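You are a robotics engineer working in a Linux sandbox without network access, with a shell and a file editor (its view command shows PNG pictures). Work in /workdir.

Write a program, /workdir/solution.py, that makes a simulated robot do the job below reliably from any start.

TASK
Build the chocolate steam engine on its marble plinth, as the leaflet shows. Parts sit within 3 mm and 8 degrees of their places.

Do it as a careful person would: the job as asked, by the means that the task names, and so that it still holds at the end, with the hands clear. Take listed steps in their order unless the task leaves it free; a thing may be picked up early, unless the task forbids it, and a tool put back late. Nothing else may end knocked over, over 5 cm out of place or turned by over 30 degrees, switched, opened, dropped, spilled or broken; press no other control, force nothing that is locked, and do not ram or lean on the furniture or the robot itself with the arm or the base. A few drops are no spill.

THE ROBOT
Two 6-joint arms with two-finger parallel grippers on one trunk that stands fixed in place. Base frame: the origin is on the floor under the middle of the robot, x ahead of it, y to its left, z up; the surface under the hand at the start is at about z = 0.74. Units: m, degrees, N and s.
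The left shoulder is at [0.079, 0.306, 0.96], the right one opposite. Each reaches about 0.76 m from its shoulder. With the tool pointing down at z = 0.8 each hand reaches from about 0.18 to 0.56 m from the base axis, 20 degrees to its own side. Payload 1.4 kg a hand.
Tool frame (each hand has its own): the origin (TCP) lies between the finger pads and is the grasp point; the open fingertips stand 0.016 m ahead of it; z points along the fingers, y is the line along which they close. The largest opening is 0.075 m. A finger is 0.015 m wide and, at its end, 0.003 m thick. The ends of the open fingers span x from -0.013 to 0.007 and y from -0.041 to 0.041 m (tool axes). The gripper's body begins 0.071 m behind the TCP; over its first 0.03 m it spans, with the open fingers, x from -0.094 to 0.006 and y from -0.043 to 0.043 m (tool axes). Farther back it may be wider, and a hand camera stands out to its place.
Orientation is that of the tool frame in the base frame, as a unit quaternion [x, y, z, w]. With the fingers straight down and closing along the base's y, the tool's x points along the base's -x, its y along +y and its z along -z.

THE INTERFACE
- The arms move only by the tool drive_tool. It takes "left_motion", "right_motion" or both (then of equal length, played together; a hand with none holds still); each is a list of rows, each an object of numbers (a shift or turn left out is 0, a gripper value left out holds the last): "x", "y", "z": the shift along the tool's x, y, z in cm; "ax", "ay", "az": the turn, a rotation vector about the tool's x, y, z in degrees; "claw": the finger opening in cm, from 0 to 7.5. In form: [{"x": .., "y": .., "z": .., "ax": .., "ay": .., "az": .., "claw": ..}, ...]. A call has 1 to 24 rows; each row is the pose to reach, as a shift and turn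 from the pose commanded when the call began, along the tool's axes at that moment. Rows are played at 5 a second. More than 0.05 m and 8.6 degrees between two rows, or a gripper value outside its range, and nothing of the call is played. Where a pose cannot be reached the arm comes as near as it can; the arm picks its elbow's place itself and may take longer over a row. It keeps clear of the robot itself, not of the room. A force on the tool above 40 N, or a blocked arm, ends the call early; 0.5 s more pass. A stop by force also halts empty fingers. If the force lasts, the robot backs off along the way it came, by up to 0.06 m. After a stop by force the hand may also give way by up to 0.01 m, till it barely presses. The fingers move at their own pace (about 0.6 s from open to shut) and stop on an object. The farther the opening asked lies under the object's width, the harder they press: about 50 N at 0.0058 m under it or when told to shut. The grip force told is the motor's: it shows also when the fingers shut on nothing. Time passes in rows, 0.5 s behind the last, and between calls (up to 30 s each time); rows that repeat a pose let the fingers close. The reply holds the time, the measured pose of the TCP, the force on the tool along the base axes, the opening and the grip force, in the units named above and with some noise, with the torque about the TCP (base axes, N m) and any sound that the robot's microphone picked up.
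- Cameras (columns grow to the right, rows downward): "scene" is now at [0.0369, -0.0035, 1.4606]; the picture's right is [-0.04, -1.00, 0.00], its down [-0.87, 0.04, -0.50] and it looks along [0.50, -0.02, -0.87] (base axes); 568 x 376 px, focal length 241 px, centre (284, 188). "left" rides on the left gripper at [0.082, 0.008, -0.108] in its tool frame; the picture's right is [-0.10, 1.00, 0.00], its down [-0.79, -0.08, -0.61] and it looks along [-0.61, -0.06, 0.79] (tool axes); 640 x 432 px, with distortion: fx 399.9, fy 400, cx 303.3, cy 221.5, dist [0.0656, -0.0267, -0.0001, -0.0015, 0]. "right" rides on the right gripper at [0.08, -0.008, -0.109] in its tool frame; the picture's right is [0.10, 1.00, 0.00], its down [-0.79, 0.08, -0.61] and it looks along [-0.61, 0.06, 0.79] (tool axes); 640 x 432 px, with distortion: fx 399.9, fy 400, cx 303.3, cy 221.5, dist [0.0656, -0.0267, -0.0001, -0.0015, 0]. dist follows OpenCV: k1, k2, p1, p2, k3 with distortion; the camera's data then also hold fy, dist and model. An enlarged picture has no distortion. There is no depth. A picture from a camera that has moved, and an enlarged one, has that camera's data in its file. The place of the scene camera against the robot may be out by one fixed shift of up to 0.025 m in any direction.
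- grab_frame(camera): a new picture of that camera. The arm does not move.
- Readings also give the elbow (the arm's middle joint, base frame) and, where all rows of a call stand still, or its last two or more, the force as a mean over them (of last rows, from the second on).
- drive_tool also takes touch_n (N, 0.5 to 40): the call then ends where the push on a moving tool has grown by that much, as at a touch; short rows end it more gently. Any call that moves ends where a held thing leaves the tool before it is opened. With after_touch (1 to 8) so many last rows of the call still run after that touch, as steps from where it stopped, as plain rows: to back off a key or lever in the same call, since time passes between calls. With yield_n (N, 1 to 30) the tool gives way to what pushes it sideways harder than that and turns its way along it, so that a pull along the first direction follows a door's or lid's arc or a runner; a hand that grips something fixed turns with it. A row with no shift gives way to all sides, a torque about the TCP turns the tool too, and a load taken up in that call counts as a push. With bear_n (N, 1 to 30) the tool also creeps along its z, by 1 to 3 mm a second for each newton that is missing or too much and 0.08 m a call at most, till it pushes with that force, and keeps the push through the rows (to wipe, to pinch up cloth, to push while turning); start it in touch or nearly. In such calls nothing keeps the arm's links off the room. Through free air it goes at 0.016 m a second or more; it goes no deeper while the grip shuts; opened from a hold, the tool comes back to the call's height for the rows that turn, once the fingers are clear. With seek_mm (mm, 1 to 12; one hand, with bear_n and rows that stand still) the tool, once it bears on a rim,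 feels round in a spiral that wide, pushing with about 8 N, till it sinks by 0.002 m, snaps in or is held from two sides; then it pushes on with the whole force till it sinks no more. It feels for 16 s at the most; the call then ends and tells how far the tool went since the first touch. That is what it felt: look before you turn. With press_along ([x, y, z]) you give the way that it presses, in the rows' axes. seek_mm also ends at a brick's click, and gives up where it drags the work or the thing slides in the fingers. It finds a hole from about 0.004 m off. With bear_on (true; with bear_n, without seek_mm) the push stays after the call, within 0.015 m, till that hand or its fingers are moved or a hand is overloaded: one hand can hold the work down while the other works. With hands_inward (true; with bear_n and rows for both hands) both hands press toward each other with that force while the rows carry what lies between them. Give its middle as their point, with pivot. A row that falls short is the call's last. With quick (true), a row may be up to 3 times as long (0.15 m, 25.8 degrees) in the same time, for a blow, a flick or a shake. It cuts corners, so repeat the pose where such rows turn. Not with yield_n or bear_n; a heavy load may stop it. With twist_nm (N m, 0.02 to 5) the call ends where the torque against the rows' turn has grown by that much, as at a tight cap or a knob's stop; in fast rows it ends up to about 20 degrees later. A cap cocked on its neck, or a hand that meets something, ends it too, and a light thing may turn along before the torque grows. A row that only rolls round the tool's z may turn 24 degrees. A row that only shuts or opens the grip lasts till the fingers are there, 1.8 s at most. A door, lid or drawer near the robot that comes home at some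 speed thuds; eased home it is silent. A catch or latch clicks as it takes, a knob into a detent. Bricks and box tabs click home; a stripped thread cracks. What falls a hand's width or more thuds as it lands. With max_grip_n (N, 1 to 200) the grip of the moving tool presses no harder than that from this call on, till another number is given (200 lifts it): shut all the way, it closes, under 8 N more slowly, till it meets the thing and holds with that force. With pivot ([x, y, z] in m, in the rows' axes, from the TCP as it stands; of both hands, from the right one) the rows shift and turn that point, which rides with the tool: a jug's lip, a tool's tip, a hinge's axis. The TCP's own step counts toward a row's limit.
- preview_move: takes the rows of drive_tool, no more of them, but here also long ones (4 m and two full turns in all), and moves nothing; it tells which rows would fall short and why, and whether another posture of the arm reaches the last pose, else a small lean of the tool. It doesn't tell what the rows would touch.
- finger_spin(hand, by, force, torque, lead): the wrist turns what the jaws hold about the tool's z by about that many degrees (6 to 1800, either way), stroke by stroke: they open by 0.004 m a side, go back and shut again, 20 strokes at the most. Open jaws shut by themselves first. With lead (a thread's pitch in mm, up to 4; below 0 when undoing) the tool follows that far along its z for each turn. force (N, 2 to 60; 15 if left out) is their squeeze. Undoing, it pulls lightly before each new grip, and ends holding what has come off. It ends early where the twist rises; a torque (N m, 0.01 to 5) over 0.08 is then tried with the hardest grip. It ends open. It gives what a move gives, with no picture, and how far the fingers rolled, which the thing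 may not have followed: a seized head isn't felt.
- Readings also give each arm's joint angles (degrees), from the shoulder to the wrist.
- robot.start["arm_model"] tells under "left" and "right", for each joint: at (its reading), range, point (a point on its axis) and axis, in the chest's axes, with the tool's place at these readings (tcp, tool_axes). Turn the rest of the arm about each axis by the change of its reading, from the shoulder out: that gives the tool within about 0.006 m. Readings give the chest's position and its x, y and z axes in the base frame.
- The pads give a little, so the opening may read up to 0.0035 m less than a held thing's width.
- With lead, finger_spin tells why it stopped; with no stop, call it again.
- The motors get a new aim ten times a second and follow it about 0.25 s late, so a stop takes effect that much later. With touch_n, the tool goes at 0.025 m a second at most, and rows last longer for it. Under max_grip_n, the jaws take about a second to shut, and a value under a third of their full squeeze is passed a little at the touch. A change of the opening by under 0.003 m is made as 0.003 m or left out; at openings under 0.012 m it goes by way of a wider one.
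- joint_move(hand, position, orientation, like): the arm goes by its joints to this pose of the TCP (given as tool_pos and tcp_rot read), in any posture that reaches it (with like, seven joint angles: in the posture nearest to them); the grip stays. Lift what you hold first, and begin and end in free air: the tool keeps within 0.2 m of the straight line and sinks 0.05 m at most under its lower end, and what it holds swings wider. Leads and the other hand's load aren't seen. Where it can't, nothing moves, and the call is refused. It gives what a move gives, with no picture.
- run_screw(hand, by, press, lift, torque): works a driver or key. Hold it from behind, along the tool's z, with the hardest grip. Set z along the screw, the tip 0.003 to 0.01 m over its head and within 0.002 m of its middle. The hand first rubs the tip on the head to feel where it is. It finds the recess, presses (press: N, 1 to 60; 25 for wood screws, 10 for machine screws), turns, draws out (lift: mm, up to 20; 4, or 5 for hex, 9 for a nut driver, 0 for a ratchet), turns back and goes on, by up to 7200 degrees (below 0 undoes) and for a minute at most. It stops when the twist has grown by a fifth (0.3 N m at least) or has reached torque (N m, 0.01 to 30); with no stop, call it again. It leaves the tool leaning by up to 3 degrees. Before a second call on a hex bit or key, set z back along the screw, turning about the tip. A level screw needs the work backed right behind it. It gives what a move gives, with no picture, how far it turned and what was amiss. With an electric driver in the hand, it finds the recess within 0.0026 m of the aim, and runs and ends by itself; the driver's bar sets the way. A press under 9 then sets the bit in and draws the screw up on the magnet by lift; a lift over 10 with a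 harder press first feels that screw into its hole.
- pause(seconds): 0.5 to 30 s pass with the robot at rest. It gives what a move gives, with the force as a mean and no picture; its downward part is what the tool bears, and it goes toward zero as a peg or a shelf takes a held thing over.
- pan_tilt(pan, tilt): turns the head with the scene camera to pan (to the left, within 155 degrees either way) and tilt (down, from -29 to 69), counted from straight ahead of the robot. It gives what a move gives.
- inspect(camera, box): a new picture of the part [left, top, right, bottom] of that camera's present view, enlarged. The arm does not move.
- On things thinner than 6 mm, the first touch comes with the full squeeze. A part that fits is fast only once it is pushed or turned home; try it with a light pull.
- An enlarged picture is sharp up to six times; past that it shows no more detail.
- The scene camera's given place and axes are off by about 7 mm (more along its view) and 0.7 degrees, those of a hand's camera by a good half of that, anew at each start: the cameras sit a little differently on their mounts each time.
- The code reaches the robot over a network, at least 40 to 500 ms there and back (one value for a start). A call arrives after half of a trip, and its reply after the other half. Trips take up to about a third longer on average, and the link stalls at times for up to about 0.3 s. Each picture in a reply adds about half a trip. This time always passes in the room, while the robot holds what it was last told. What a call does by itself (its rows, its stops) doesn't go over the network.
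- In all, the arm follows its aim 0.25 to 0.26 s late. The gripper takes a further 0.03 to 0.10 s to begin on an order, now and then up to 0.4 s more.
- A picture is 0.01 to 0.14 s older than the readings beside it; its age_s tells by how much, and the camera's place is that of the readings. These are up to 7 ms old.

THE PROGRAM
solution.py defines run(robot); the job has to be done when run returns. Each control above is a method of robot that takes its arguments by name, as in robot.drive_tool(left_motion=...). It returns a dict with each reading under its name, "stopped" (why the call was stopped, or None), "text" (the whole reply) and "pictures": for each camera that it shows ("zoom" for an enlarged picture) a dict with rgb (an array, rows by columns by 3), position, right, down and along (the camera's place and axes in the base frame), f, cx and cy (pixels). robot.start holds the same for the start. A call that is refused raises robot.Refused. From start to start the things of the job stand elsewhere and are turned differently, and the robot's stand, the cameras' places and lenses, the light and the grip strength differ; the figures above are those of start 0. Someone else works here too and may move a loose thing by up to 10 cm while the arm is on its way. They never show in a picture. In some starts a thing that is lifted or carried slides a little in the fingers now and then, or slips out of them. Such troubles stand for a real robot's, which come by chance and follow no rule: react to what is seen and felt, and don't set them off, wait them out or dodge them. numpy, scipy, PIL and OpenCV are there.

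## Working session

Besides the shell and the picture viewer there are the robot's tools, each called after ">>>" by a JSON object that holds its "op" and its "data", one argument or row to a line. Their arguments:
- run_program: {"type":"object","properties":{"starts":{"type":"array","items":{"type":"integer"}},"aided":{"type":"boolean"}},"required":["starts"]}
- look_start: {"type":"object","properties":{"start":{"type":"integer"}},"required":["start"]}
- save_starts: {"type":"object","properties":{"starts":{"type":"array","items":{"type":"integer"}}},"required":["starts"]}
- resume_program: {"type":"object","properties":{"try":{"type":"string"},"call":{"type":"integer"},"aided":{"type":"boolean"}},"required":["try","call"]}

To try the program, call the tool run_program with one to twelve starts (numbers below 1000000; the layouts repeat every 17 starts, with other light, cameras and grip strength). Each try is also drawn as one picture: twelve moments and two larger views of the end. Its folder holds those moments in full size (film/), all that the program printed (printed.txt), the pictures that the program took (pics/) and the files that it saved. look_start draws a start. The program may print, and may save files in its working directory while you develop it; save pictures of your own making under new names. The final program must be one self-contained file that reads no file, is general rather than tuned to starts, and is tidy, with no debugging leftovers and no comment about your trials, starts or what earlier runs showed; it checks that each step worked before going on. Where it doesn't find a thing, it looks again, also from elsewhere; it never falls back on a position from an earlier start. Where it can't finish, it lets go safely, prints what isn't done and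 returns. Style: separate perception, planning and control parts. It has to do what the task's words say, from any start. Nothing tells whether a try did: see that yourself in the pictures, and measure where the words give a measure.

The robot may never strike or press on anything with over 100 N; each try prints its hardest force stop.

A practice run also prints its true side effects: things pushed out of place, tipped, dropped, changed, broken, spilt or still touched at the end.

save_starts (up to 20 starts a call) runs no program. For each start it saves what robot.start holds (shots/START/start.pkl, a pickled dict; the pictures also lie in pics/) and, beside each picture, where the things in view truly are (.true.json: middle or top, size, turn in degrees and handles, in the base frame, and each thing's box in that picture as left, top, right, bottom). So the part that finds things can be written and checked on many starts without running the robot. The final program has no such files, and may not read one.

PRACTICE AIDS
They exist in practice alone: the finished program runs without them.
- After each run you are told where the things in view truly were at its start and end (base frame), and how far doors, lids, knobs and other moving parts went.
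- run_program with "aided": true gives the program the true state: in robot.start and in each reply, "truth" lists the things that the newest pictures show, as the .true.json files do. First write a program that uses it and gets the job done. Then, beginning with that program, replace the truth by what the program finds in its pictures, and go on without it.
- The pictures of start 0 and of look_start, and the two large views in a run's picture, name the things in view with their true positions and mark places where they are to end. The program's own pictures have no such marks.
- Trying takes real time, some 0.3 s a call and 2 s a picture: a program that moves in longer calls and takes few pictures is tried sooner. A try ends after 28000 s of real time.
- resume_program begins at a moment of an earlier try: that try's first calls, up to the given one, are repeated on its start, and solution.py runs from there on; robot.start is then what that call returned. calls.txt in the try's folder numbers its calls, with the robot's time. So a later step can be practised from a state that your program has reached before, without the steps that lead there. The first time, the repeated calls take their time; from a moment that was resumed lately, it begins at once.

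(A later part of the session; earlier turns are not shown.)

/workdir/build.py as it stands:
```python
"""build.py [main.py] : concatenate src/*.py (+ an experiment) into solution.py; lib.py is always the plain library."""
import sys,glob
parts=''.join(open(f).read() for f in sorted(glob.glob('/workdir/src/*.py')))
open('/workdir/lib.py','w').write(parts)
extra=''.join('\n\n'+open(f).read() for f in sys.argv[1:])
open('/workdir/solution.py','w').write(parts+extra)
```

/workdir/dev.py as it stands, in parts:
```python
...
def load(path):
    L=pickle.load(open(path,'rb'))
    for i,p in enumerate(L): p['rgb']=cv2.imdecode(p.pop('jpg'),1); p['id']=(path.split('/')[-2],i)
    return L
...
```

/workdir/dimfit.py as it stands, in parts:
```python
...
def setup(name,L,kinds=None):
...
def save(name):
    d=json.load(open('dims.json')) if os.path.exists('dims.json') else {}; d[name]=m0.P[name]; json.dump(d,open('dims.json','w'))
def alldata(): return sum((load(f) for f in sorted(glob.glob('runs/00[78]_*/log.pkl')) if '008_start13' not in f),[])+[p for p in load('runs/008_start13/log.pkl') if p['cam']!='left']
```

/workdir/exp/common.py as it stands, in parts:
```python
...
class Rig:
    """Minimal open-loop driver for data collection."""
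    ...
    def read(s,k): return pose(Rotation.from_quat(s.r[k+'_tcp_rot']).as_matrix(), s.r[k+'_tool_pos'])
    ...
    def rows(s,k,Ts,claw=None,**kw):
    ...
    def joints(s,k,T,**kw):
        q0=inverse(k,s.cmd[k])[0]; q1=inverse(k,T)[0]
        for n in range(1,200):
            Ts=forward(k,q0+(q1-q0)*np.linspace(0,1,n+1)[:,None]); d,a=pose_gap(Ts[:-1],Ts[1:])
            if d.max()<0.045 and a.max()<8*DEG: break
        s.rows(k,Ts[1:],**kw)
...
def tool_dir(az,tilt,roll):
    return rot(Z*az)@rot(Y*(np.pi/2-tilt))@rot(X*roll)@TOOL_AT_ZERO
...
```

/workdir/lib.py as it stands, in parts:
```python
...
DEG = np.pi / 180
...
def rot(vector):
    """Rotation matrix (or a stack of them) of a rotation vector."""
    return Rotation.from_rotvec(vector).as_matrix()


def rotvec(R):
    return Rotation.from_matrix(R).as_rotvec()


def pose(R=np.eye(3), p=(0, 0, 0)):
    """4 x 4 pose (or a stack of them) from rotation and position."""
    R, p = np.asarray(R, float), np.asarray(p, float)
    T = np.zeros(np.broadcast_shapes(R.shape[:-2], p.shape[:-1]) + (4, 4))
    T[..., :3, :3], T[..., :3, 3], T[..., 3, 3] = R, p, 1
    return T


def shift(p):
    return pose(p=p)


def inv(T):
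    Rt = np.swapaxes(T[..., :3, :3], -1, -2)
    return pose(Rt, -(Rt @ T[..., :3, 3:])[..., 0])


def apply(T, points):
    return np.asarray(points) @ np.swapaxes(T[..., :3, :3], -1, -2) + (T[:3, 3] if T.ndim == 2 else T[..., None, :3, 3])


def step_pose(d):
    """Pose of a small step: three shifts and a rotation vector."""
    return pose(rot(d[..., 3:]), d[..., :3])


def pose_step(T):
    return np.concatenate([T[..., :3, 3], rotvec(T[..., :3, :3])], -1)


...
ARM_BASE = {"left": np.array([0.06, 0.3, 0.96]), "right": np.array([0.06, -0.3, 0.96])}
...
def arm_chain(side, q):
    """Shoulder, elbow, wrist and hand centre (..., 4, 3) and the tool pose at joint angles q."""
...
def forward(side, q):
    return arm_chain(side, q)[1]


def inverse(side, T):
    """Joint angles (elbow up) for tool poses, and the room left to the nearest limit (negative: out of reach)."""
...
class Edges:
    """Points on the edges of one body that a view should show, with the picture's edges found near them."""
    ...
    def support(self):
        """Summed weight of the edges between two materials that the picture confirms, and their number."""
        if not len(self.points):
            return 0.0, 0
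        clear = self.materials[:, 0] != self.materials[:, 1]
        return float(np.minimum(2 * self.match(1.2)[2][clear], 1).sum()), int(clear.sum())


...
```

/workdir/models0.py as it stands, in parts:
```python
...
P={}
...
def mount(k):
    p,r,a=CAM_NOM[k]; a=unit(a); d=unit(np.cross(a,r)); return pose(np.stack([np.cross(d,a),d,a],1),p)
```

```bash
cd /workdir && cat > tmp/t.py <<'EOF'
from dimfit import *
from scipy.optimize import least_squares
L=alldata()
m0.P['plinth'].update(W=109.6,h=18.9,sh=21.6,rh=26,ph=44.1,pr=47.6,pz=61.8,pegz=68.8,bz0=26.8,bz1=41,a0=-56.2,a1=-8.2,a2=56.2,p0=-32.3,p1=26.0,r0=-118.1,r1=118.1,s0=0); save('plinth')
rec=[]
for name in ('plinth','boiler','footplate','cab','bunker','wheelset'):
  for v,b,_ in setup(name,L,('full',) if name=='plinth' else ('zoom',)):
    e=Edges(v,b,[b],3); s=e.support(); 
    if s[0]/max(s[1],1)<.8: continue
    p=v.p;k=p['cam'];t=p['tag'][1]; R=rot(Z*t['yaw']*DEG); W=pose(R,np.array(t['centre'])-R@b.shape.centre)
    r=p['read']; T=pose(Rotation.from_quat(r[k+'_tcp_rot']).as_matrix(), r[k+'_tool_pos'])
    rec.append(dict(run=p['id'][0],k=k,name=name,rel=inv(v.camera.pose)@b.pose,W=W,T=T,cam=v.camera.pose,ja=r[k+'_joint angles'],tilt=t['tilt'],c=b.shape.centre,cmd=p['cmd'][k],cov=b.spread))
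pickle.dump(rec,open('tmp/rec.pkl','wb'))
for r in rec:
    if r['name']!='plinth': continue
    true_cam=r['W']@inv(r['rel']); Tt=true_cam@inv(m0.mount(r['k']))
    q,_=inverse(r['k'],r['T']); qt,_=inverse(r['k'],Tt)
    print(r['run'],r['k'],np.round(q/DEG),'dq',np.round((qt-q)/DEG,1),'dp',np.round((Tt[:3,3]-r['T'][:3,3])*1e3,1),'dR',np.round(rotvec(Tt[:3,:3]@r['T'][:3,:3].T)/DEG,1))
EOF
python3 -c "exec(open('tmp/t.py').read())"
```

```text
007_start10 left [ -54.   48.   60.   73.   34. -110.] dq [-2.5 -1.8  2.3 -2.7  1.4 -3.3] dp [ -8.9 -16.    6.8] dR [-2.6 -3.5  0.2]
007_start10 left [-35.  47.  50.  79.   5. -48.] dq [-1.5 -3.9  5.  -3.9  1.  -2.4] dp [-5.6 -9.   7.4] dR [-1.2 -2.9  1. ]
007_start10 left [-39.   8. 123.  18.  11.  -5.] dq [-2.2 -4.2  3.7 -2.   1.9 -2.6] dp [-12.6  -3.4   8.8] dR [-1.9 -2.5  0.9]
007_start10 left [-20.  49.  48.  81. -18.   6.] dq [-0.6 -5.6  7.9 -5.1  0.8 -1.4] dp [-6.7 -1.1  6.9] dR [-0.1 -2.5  0.8]
007_start10 left [-10.  53.  50.  81. -33.  72.] dq [ 0.4 -5.1  7.7 -4.6  1.3 -0.2] dp [-5.4  7.6  4.7] dR [ 1.  -2.1  0.4]
007_start10 right [ 23.  56.  39.  78.  26. -89.] dq [-0.1 -0.6  1.  -0.4 -0.9  1.2] dp [-0.8 -3.9  0.2] dR [-0.9  0.2 -1.2]
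007_start10 right [ 39.  45.  54.  68.  -3. -51.] dq [ 0.6 -1.   1.9 -1.  -1.2  1.6] dp [-3.9 -0.1 -0.2] dR [-0.5 -0.7 -1.2]
007_start10 right [ 34.  16. 112.  19.   5. -15.] dq [ 0.8 -1.1  1.2 -0.3 -1.6  1.3] dp [-5.2 -1.1  0.8] dR [-0.6 -0.4 -1.2]
007_start10 right [35. 43. 59. 67.  6. 50.] dq [ 0.7 -0.7  0.9 -0.3 -1.4  1.9] dp [-2.4  1.3  0.5] dR [-0.9 -0.5 -1.4]
007_start10 right [ 58.  36.  83.  48. -31.  93.] dq [ 1.   0.5 -0.1  0.2 -1.5  1.9] dp [-3.1  3.  -2.3] dR [-0.3 -1.1 -0.9]
007_start10 right [ 43.  53.  40.  80.  -6. 102.] dq [ 0.6 -0.4  0.9 -0.5 -1.2  1.7] dp [-0.8  1.5 -0.5] dR [-0.5 -0.8 -1.2]
007_start10 right [ 22.  55.  43.  78.  29. 112.] dq [ 0.3 -1.   1.4 -0.9 -1.   1.6] dp [ 0.1 -0.1  0. ] dR [-0.9 -0.1 -1.2]
007_start11 left [ -41.   36.   72.   81.   17. -101.] dq [-1.7 -1.   0.4 -0.3  1.3 -1.2] dp [-4. -7.  5.] dR [ 0.2 -1.9 -0.8]
007_start11 left [-52.  -0. 129.  37.  30. -60.] dq [-2.4 -1.7  0.5  1.1  2.  -2.1] dp [-6.9 -2.5  6.6] dR [-0.1 -1.9 -0.2]
007_start11 left [-43.  19.  96.  65.  21.  -3.] dq [-1.2 -0.9 -0.5  0.7  1.1 -0.7] dp [-1.8 -3.5  7.9] dR [ 0.2 -1.4 -0.6]
007_start11 left [-36. -21. 148.  22.  13.  38.] dq [-1.6 -3.2  0.5  1.4  2.  -1. ] dp [-4.5  0.8  8.9] dR [ 0.1 -1.9  0.3]
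007_start11 left [-48.  21.  96.  65.  26.  75.] dq [-1.3  0.4 -2.1  1.6  1.3 -1.3] dp [-0.2 -7.6  8.8] dR [ 0.4 -1.5 -0.3]
007_start11 left [  3.  24.  97.  65. -32.  95.] dq [ 0.2 -1.1  0.  -0.1  1.3  0.7] dp [2.  5.2 4.7] dR [ 1.4 -1.5 -0.5]
007_start11 left [-20.  34.  71.  81.  -5. 108.] dq [-0.7  0.6 -2.   0.8  1.  -0.1] dp [ 4.4 -4.   5.4] dR [ 0.7 -1.  -0.7]
007_start11 right [ 68.  59.  34.  79. -27. -98.] dq [-0.8  0.2  0.7  2.4 -1.3  1.5] dp [  4.7 -16.6  -4. ] dR [-2.9 -0.  -2.3]
007_start11 right [ 49.  42.  62.  59.   5. -97.] dq [-1.3  2.6 -4.4  6.2 -0.8  1.4] dp [  2.8 -17.5  -5.2] dR [-3.6  2.7 -2.8]
007_start11 right [ 34.  43.  69.  54.  31. -52.] dq [-1.1  3.5 -6.4  7.5 -0.7  1.3] dp [  0.5 -11.8  -1.4] dR [-3.3  4.3 -2.3]
007_start11 right [ 52.  50.  44.  73.  -2. -23.] dq [-0.8  3.  -5.1  5.6 -0.8  1.6] dp [  0.7 -11.7  -2. ] dR [-3.   1.7 -2.5]
007_start11 right [ 54.  18. 112.  17.  -4.  14.] dq [-1.5  1.5 -1.8  3.8 -0.4  1.1] dp [  5.3 -12.   -6. ] dR [-2.6  2.2 -2.6]
007_start11 right [51. 44. 57. 66.  3. 56.] dq [-1.   2.3 -3.7  4.7 -1.4  1.3] dp [  6.1 -11.5  -3.8] dR [-3.3  1.3 -2.6]
007_start11 right [ 72.  48.  61.  64. -33.  90.] dq [-0.9  0.8 -0.5  2.4 -2.   1. ] dp [ 10.1 -13.2  -3.4] dR [-2.7 -1.1 -2. ]
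007_start15 left [ -25.   51.   49.   65.  -20. -107.] dq [-0.3  1.2 -0.6 -0.2  1.5 -0.1] dp [  2.8   0.2 -10.2] dR [ 1.5 -0.2  0.3]
007_start15 left [ -40.   49.   50.   64.    6. -106.] dq [-0.   2.  -2.1  1.   1.3  0.2] dp [ 4.3  1.3 -7.9] dR [ 1.6 -0.2  0.2]
007_start15 left [-53.  56.  45.  68.  30. -85.] dq [-0.1  3.6 -5.2  2.6  2.1 -0.3] dp [ 6.4 -0.3 -6.2] dR [ 1.9 -1.1  0.5]
007_start15 left [-34.  33.  81.  40.  -4. -65.] dq [-0.1  1.9 -2.1  1.1  1.7 -0. ] dp [ 5.9  0.7 -6.6] dR [ 1.7 -0.1  0.6]
007_start15 left [-37.  24. 101.  21.   1.  -9.] dq [-0.7  2.1 -2.2  1.   2.3 -0.5] dp [ 4.6 -3.1 -5.4] dR [ 1.9 -0.3  0.9]
007_start15 left [-39.  41.  64.  55.   5.  60.] dq [-1.   1.   0.1 -0.6  2.5 -0.9] dp [-0.6 -2.2 -6.1] dR [ 1.8 -1.   0.7]
007_start15 left [-18.  58.  42.  69. -32. 103.] dq [-1.  -1.1  2.8 -2.1  2.2 -1.3] dp [-3.2 -2.2 -5.3] dR [ 2.  -0.3  0.5]
007_start15 right [  12.   45.   61.   64.   27. -109.] dq [-1.2  5.1 -9.3  7.1  0.7 -0.1] dp [ 6.4 -7.6 -0.9] dR [ 0.1  2.9 -1. ]
007_start15 right [ 43.  47.  57.  66. -24. -97.] dq [-1.1  2.9 -5.6  4.4  0.7 -0.1] dp [ 6.1 -5.4 -0.4] dR [-0.6  1.7 -0.9]
007_start15 right [ 28.  46.  52.  70.  -2. -47.] dq [-1.6  1.2 -2.2  2.5  0.6 -0.3] dp [  2.1 -12.2  -0.7] dR [-0.3  1.6 -1.2]
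007_start15 right [ 15.  22. 105.  26.  20. -25.] dq [-1.6  0.4 -0.5  2.4  0.6 -0.5] dp [ -3.  -11.9  -2.6] dR [-0.2  2.1 -1. ]
007_start15 right [ 37.  45.  56.  69. -16.   8.] dq [-1.  -0.5  0.7  1.5  0.2 -0. ] dp [ -3.1 -11.6   1.1] dR [-0.8  1.5 -1. ]
007_start15 right [ 47.  36.  82.  50. -31.  83.] dq [-0.2  0.3  0.5  1.7 -0.2  1.1] dp [-4.9 -8.4 -6.3] dR [-1.4  1.4 -1.2]
007_start15 right [ 32.  53.  40.  81.  -6. 107.] dq [ 0.   1.6 -2.9  3.7 -0.   1.2] dp [-4.9 -3.5 -1.7] dR [-1.1  2.  -1.2]
```

```bash
cd /workdir && cat > tmp/t.py <<'EOF'
from dimfit import *
from scipy.optimize import least_squares
rec=pickle.load(open('tmp/rec.pkl','rb'))
import collections
G=collections.defaultdict(list)
for r in rec:
    if r['tilt']<2: G[r['run'],r['k']].append(r)
def torque(k,q):
    # gravity torque per joint for unit masses at elbow, wrist, hand
    out=[]
    pts,T=arm_chain(k,q); 
    for i in range(6):
        d=np.zeros(6); d[i]=1e-4; p2,T2=arm_chain(k,q+d)
        c=lambda p,T:np.array([p[1,2],p[2,2],apply(T,[-.035,0,-.12])[2]])
        out.append(-(c(p2,T2)-c(pts,T))/1e-4@np.array([1.0,.8,1.0])*9.81)
    return np.array(out)
for key,R in G.items():
    k=key[1]; objs=sorted({(r['name'],tuple(r['W'][:3,3])) for r in R})
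    if len(R)<8: continue
    for r in R: r['q']=inverse(k,r['T'])[0]; r['tau']=torque(k,r['q']); r['o']=objs.index((r['name'],tuple(r['W'][:3,3])))
    for mode,sd in (('none',[1e-6]*24),('base+mount',[1e-6]*6+[.003]*3+[.03]*3+[.005]*3+[.02]*3+[1e-6]*6),('joints+mount',[.04]*6+[.003]*3+[.01]*3+[1e-6]*12),('joints+mount+sag',[.04]*6+[.003]*3+[.01]*3+[1e-6]*6+[.02]*6),('all',[.04]*6+[.003]*3+[.01]*3+[.005]*3+[.02]*3+[.02]*6)):
        sd=np.r_[sd,np.tile([.0003,.0003,.0005,.3*DEG],len(objs))]
        def res(u,raw=False):
            x=u*sd; o=[];w=[]
            for r in R:
                T=shift(ARM_BASE[k])@step_pose(x[12:18])@shift(-ARM_BASE[k])@forward(k,r['q']+x[:6]+x[18:24]*r['tau'])@m0.mount(k)@step_pose(x[6:12])
                d=x[24+4*r['o']:][:4]; W=r['W']@step_pose(np.r_[d[:3],0,0,d[3]])
                e=pose_step(inv(T@r['rel'])@W)
                if r['name']=='wheelset': e[4]=0
                C=r['cov']+np.diag([.0005]*3+[.2*DEG]*3)**2
                o.append(e); w.append(np.linalg.solve(np.linalg.cholesky(C),e))
            return np.array(o) if raw else np.r_[np.ravel(w),u]
        s=least_squares(res,np.zeros(len(sd)),loss='soft_l1',max_nfev=15); e=res(s.x,True); x=s.x*sd
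        big=np.array([r['name'] in('plinth','footplate','boiler') for r in R])
        print(key,len(R),f'{mode:18s}','rms mm',np.sqrt((e[:,:3]**2).mean(0))*1e3,'deg',np.sqrt((e[big,3:]**2).mean(0))/DEG, 'cost %.0f'%s.cost)
        if mode in('joints+mount+sag','all'): print('      dq',x[:6]/DEG,'mount',x[6:9]*1e3,x[9:12]/DEG,'base',x[12:15]*1e3,x[15:18]/DEG,'sag',x[18:24]/DEG)
EOF
python3 -c "exec(open('tmp/t.py').read())" 2>&1 | grep -v Warn
```

```text
('007_start10', 'left') 10 none               rms mm [9.27 4.58 4.65] deg [2.8  1.47 0.33] cost 431
('007_start10', 'left') 10 base+mount         rms mm [6.7  1.12 4.69] deg [0.41 1.08 0.23] cost 209
('007_start10', 'left') 10 joints+mount       rms mm [1.03 1.19 1.36] deg [0.47 0.19 0.1 ] cost 95
('007_start10', 'left') 10 joints+mount+sag   rms mm [4.13 3.76 2.62] deg [0.89 0.67 0.27] cost 173
      dq [-1.12 -1.64  0.06 -1.39  1.75 -2.21] mount [-1.84 -0.97 -2.95] [ 0.17 -0.33 -0.26] base [-0.  0. -0.] [ 0.  0. -0.] sag [0.   0.02 0.18 0.15 0.39 0.  ]
('007_start10', 'left') 10 all                rms mm [3.26 2.92 1.9 ] deg [0.76 0.17 0.19] cost 129
      dq [-0.6  -1.09 -0.19 -1.09  1.24 -1.77] mount [-1.81 -0.92 -2.08] [ 0.15 -0.26 -0.17] base [-5.25  0.75 -0.19] [ 0.08  0.39 -0.15] sag [-0.   -0.02 -0.03  0.19  0.19  0.  ]
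('007_start11', 'left') 12 none               rms mm [3.9  3.63 3.33] deg [1.24 1.2  0.35] cost 285
('007_start11', 'left') 12 base+mount         rms mm [2.5  2.14 3.76] deg [0.51 0.42 0.33] cost 204
('007_start11', 'left') 12 joints+mount       rms mm [1.21 0.67 0.89] deg [0.24 0.2  0.11] cost 66
('007_start11', 'left') 12 joints+mount+sag   rms mm [1.13 0.6  0.71] deg [0.16 0.23 0.11] cost 57
      dq [-0.58 -1.53  0.6  -2.15  1.21  0.75] mount [ 2.46  4.54 -7.31] [-0.05 -0.06 -0.19] base [-0.  0. -0.] [-0.  0. -0.] sag [0.   0.11 0.25 0.09 0.44 0.07]
('007_start11', 'left') 12 all                rms mm [1.   0.64 0.65] deg [0.32 0.2  0.12] cost 41
      dq [-0.51  0.17  0.16 -1.05  1.24  0.61] mount [ 2.26  3.06 -5.26] [ 0.04 -0.02 -0.16] base [-5.16  0.72 -1.87] [-0.31 -0.42 -0.12] sag [-0.    0.04 -0.08  0.52  0.39  0.07]
('007_start11', 'right') 12 none               rms mm [4.12 4.93 3.47] deg [1.34 3.59 0.26] cost 544
('007_start11', 'right') 12 base+mount         rms mm [1.99 2.33 3.37] deg [1.92 0.6  0.25] cost 248
('007_start11', 'right') 12 joints+mount       rms mm [3.71 2.51 1.41] deg [0.36 0.38 0.14] cost 130
('007_start11', 'right') 12 joints+mount+sag   rms mm [2.41 1.38 1.18] deg [0.34 0.39 0.14] cost 85
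      dq [-1.08  2.2  -3.91  4.06 -1.    1.92] mount [0.52 1.86 1.33] [-0.21  0.11  0.15] base [0. 0. 0.] [ 0. -0.  0.] sag [ 0.   -0.03  0.24  1.99 -1.01  0.23]
('007_start11', 'right') 12 all                rms mm [1.6  1.45 1.36] deg [0.35 0.44 0.19] cost 77
      dq [-0.24  2.07 -2.15  3.9  -0.83  2.31] mount [0.51 1.85 0.4 ] [-0.27  0.19  0.27] base [ 9.78 -1.3  -1.96] [ 0.31 -0.58 -0.06] sag [-0.   -0.06  0.21  1.87  0.1   0.01]
('007_start15', 'left') 12 none               rms mm [2.33 3.93 2.75] deg [0.48 1.81 0.28] cost 264
('007_start15', 'left') 12 base+mount         rms mm [1.22 1.6  2.11] deg [0.34 0.26 0.2 ] cost 103
('007_start15', 'left') 12 joints+mount       rms mm [1.32 0.65 0.9 ] deg [0.23 0.33 0.1 ] cost 59
('007_start15', 'left') 12 joints+mount+sag   rms mm [1.26 0.61 0.7 ] deg [0.25 0.37 0.1 ] cost 54
      dq [-0.31  0.25  0.55  0.33  1.55 -0.31] mount [-2.4  -1.52  7.96] [0.33 0.2  0.36] base [ 0. -0. -0.] [ 0. -0.  0.] sag [-0.   -0.   -0.21  0.9   0.85  0.15]
('007_start15', 'left') 12 all                rms mm [1.07 0.52 0.6 ] deg [0.17 0.17 0.11] cost 37
      dq [-0.45  0.82  1.73  0.62  1.22 -0.89] mount [-2.15  2.01  5.13] [0.45 0.2  0.3 ] base [ 2.72 -0.17 -6.8 ] [-0.13 -1.55 -0.11] sag [ 0.    0.04 -0.44  0.81  0.95 -0.04]
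('007_start15', 'right') 17 none               rms mm [4.01 5.3  2.69] deg [1.89 0.89 0.17] cost 525
('007_start15', 'right') 17 base+mount         rms mm [1.02 1.99 1.76] deg [0.25 0.49 0.08] cost 199
('007_start15', 'right') 17 joints+mount       rms mm [0.76 1.66 0.86] deg [0.32 0.33 0.09] cost 111
('007_start15', 'right') 17 joints+mount+sag   rms mm [0.8  1.07 0.8 ] deg [0.3  0.28 0.08] cost 98
      dq [-0.83  1.97 -0.13  1.88  0.45  0.44] mount [-3.3  -1.35 -4.86] [-0.17 -0.3   0.06] base [0. 0. 0.] [-0. -0.  0.] sag [ 0.   -0.07 -0.28  0.83 -0.55  0.16]
('007_start15', 'right') 17 all                rms mm [0.91 0.91 1.04] deg [0.24 0.14 0.12] cost 64
      dq [-0.21  1.34  0.68  1.47  0.76  0.97] mount [-3.41 -0.56 -5.94] [-0.27 -0.38  0.13] base [ 6.09 -1.33 -1.89] [-0.33 -1.05 -0.05] sag [ 0.   -0.01 -0.15  1.14  1.29  0.01]
```

```bash
cd /workdir && cat > exp/e4.py <<'EOF'
def run(robot):
    g=Rig(robot); rng=np.random.default_rng(0); out=[]
    print({k:v for k,v in robot.start.items() if k.startswith('left')})
    for k,s in (('left',1),('right',-1)):
        for r,tilt in ((.42,0),(.6,35)):
            az=-s*20*DEG
            T=pose(tool_dir(az,tilt*DEG,.4),ARM_BASE[k]+[r*np.cos(az),r*np.sin(az),-.06]); T[2,3]=.92
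            g.joints(k,T); q0=inverse(k,T)[0]
            def rec(tag): out.append(dict(k=k,r=r,tag=tag,t=g.r['t'],cmd=inverse(k,g.cmd[k])[0],q=g.q(k),ja=g.r[k+'_joint angles'],f=g.r[k+'_ft_force']))
            rec('arrive'); g.r=robot.pause(seconds=.5); rec('p'); g.r=robot.pause(seconds=2); rec('p')
            if k=='left' or r<.5:
              for a in np.r_[np.arange(1,7),np.arange(5,-7,-1),np.arange(-5,1)]:
                g.rows(k,[forward(k,q0+a*.25*DEG*np.array([1,1,-1,1,1,1]))]); rec('stair')
            for i in range(8):
                g.rows(k,[forward(k,q0+rng.normal(0,1.,6)*DEG)]); rec('rand')
                g.r=robot.pause(seconds=.5); rec('p')
                if i<2: g.r=robot.pause(seconds=3); rec('p')
        g.joints(k,forward(k,np.array([80*s,-10,112,70,0,0])*DEG))
    pickle.dump(out,open('steps.pkl','wb'))
EOF
python3 build.py exp/common.py exp/e4.py
```

```text
(no output)
```

>>> {"op": "run_program", "data": {
  "starts": [0,2]
}}

```text
start 0: the program ran to its end; ended at 189 s after 159 calls; force stops 0; side effects: none; picture: runs/009_start0/film.png
truly, at the start (base frame, m): marble track plinth middle [0.492, -0.061, 0.774], turned -99.0 degrees; chocolate wheelset middle [0.56, 0.29, 0.763], turned -113.0 degrees; chocolate wheelset middle [0.287, 0.057, 0.757], turned -167.0 degrees; chocolate wheelset middle [0.332, 0.334, 0.757], turned -22.0 degrees; chocolate footplate middle [0.678, 0.377, 0.755], turned -7.0 degrees; chocolate boiler middle [0.669, 0.073, 0.768], turned 153.0 degrees; steam dome middle [0.605, -0.163, 0.751], turned 129.0 degrees; chocolate lamp middle [0.379, -0.262, 0.75], turned 96.0 degrees; chocolate cab middle [0.572, -0.379, 0.774], turned 86.0 degrees; cab roof middle [0.675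, 0.283, 0.755], turned 143.0 degrees; coal bunker middle [0.513, -0.453, 0.758], turned -93.0 degrees; coal truffle middle [0.346, -0.347, 0.752], turned 6.0 degrees; coal truffle middle [0.464, -0.35, 0.758], turned -68.0 degrees; parts board middle [0.578, 0.271, 0.745], turned -88.0 degrees; parts board middle [0.58, -0.345, 0.743], turned -90.0 degrees
truly, at the end (base frame, m): marble track plinth middle [0.492, -0.061, 0.774], turned -99.0 degrees; chocolate wheelset middle [0.56, 0.29, 0.763], turned -113.0 degrees; chocolate wheelset middle [0.287, 0.057, 0.757], turned -167.0 degrees; chocolate wheelset middle [0.332, 0.334, 0.757], turned -22.0 degrees; chocolate footplate middle [0.678, 0.377, 0.755], turned -7.0 degrees; chocolate boiler middle [0.669, 0.073, 0.768], turned 153.0 degrees; chocolate funnel middle [0.646, -0.517, 0.758], turned -164.0 degrees; steam dome middle [0.605, -0.163, 0.751], turned 129.0 degrees; chocolate lamp middle [0.379, -0.262, 0.75], turned 96.0 degrees; chocolate cab middle [0.572, -0.379, 0.774], turned 86.0 degrees; cab roof middle [0.675, 0.283, 0.755], turned 143.0 degrees; coal bunker middle [0.513, -0.453, 0.758], turned -93.0 degrees; coal truffle middle [0.346, -0.347, 0.752], turned 6.0 degrees; coal truffle middle [0.464, -0.35, 0.758], turned -68.0 degrees
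{'left_tool_pos': [0.3034, 0.3854, 0.9624], 'left_tcp_rot': [0.0, 1.0, 0.005, -0.004], 'left_ft_force': [0.1, 1.3, -1.0], 'left_wrist_torque': [-0.01, 0.04, 0.0], 'left_finger_gap': 0.075, 'left_grasp_force': 0.0, 'left_joint angles': [-16.2, 6.3, 0.0, 102.0, 71.9, 90.7, -16.2], 'left_elbow': [0.107, 0.314, 1.2221]}

start 2: the program ran to its end; ended at 218 s after 159 calls; force stops 0; side effects: none; picture: runs/009_start2/film.png
truly, at the start (base frame, m): marble track plinth middle [0.478, 0.095, 0.774], turned 92.0 degrees; chocolate wheelset middle [0.498, 0.376, 0.763], turned 31.0 degrees; chocolate wheelset middle [0.596, 0.446, 0.763], turned -179.0 degrees; chocolate wheelset middle [0.345, 0.466, 0.757], turned 163.0 degrees; chocolate footplate middle [0.76, 0.412, 0.754], turned -171.0 degrees; chocolate boiler middle [0.387, 0.284, 0.768], turned 93.0 degrees; chocolate funnel middle [0.531, -0.181, 0.764], turned -173.0 degrees; steam dome middle [0.535, -0.42, 0.751], turned -57.0 degrees; sand dome middle [0.493, -0.07, 0.754], turned 54.0 degrees; chocolate lamp middle [0.515, -0.328, 0.756], turned -120.0 degrees; chocolate cab middle [0.46, -0.153, 0.771], turned 115.0 degrees; cab roof middle [0.638, 0.517, 0.755], turned -94.0 degrees; coal bunker middle [0.753, -0.148, 0.756], turned -117.0 degrees; coal truffle middle [0.769, -0.295, 0.752], turned 161.0 degrees; coal truffle middle [0.646, -0.349, 0.749], turned 176.0 degrees; parts board middle [0.603, 0.398, 0.745], turned -90.0 degrees
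truly, at the end (base frame, m): marble track plinth middle [0.478, 0.095, 0.774], turned 92.0 degrees; chocolate wheelset middle [0.498, 0.376, 0.763], turned 31.0 degrees; chocolate wheelset middle [0.596, 0.446, 0.763], turned -179.0 degrees; chocolate wheelset middle [0.345, 0.466, 0.757], turned 163.0 degrees; chocolate footplate middle [0.76, 0.412, 0.754], turned -171.0 degrees; chocolate boiler middle [0.387, 0.284, 0.768], turned 93.0 degrees; chocolate funnel middle [0.531, -0.181, 0.764], turned -173.0 degrees; steam dome middle [0.535, -0.42, 0.751], turned -57.0 degrees; chocolate lamp middle [0.515, -0.328, 0.756], turned -120.0 degrees; chocolate cab middle [0.46, -0.153, 0.771], turned 115.0 degrees; cab roof middle [0.638, 0.517, 0.755], turned -94.0 degrees; coal bunker middle [0.753, -0.148, 0.756], turned -117.0 degrees; coal truffle middle [0.769, -0.295, 0.752], turned 161.0 degrees; coal truffle middle [0.646, -0.349, 0.749], turned 176.0 degrees
{'left_tool_pos': [0.2621, 0.464, 0.9639], 'left_tcp_rot': [-0.001, 1.0, 0.006, 0.0], 'left_ft_force': [-0.5, -0.5, -0.2], 'left_wrist_torque': [-0.02, -0.02, 0.01], 'left_finger_gap': 0.075, 'left_grasp_force': 0.0, 'left_joint angles': [-33.3, 4.9, 0.0, 103.1, 71.6, 90.6, -33.3], 'left_elbow': [0.096, 0.3232, 1.2231]}
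```

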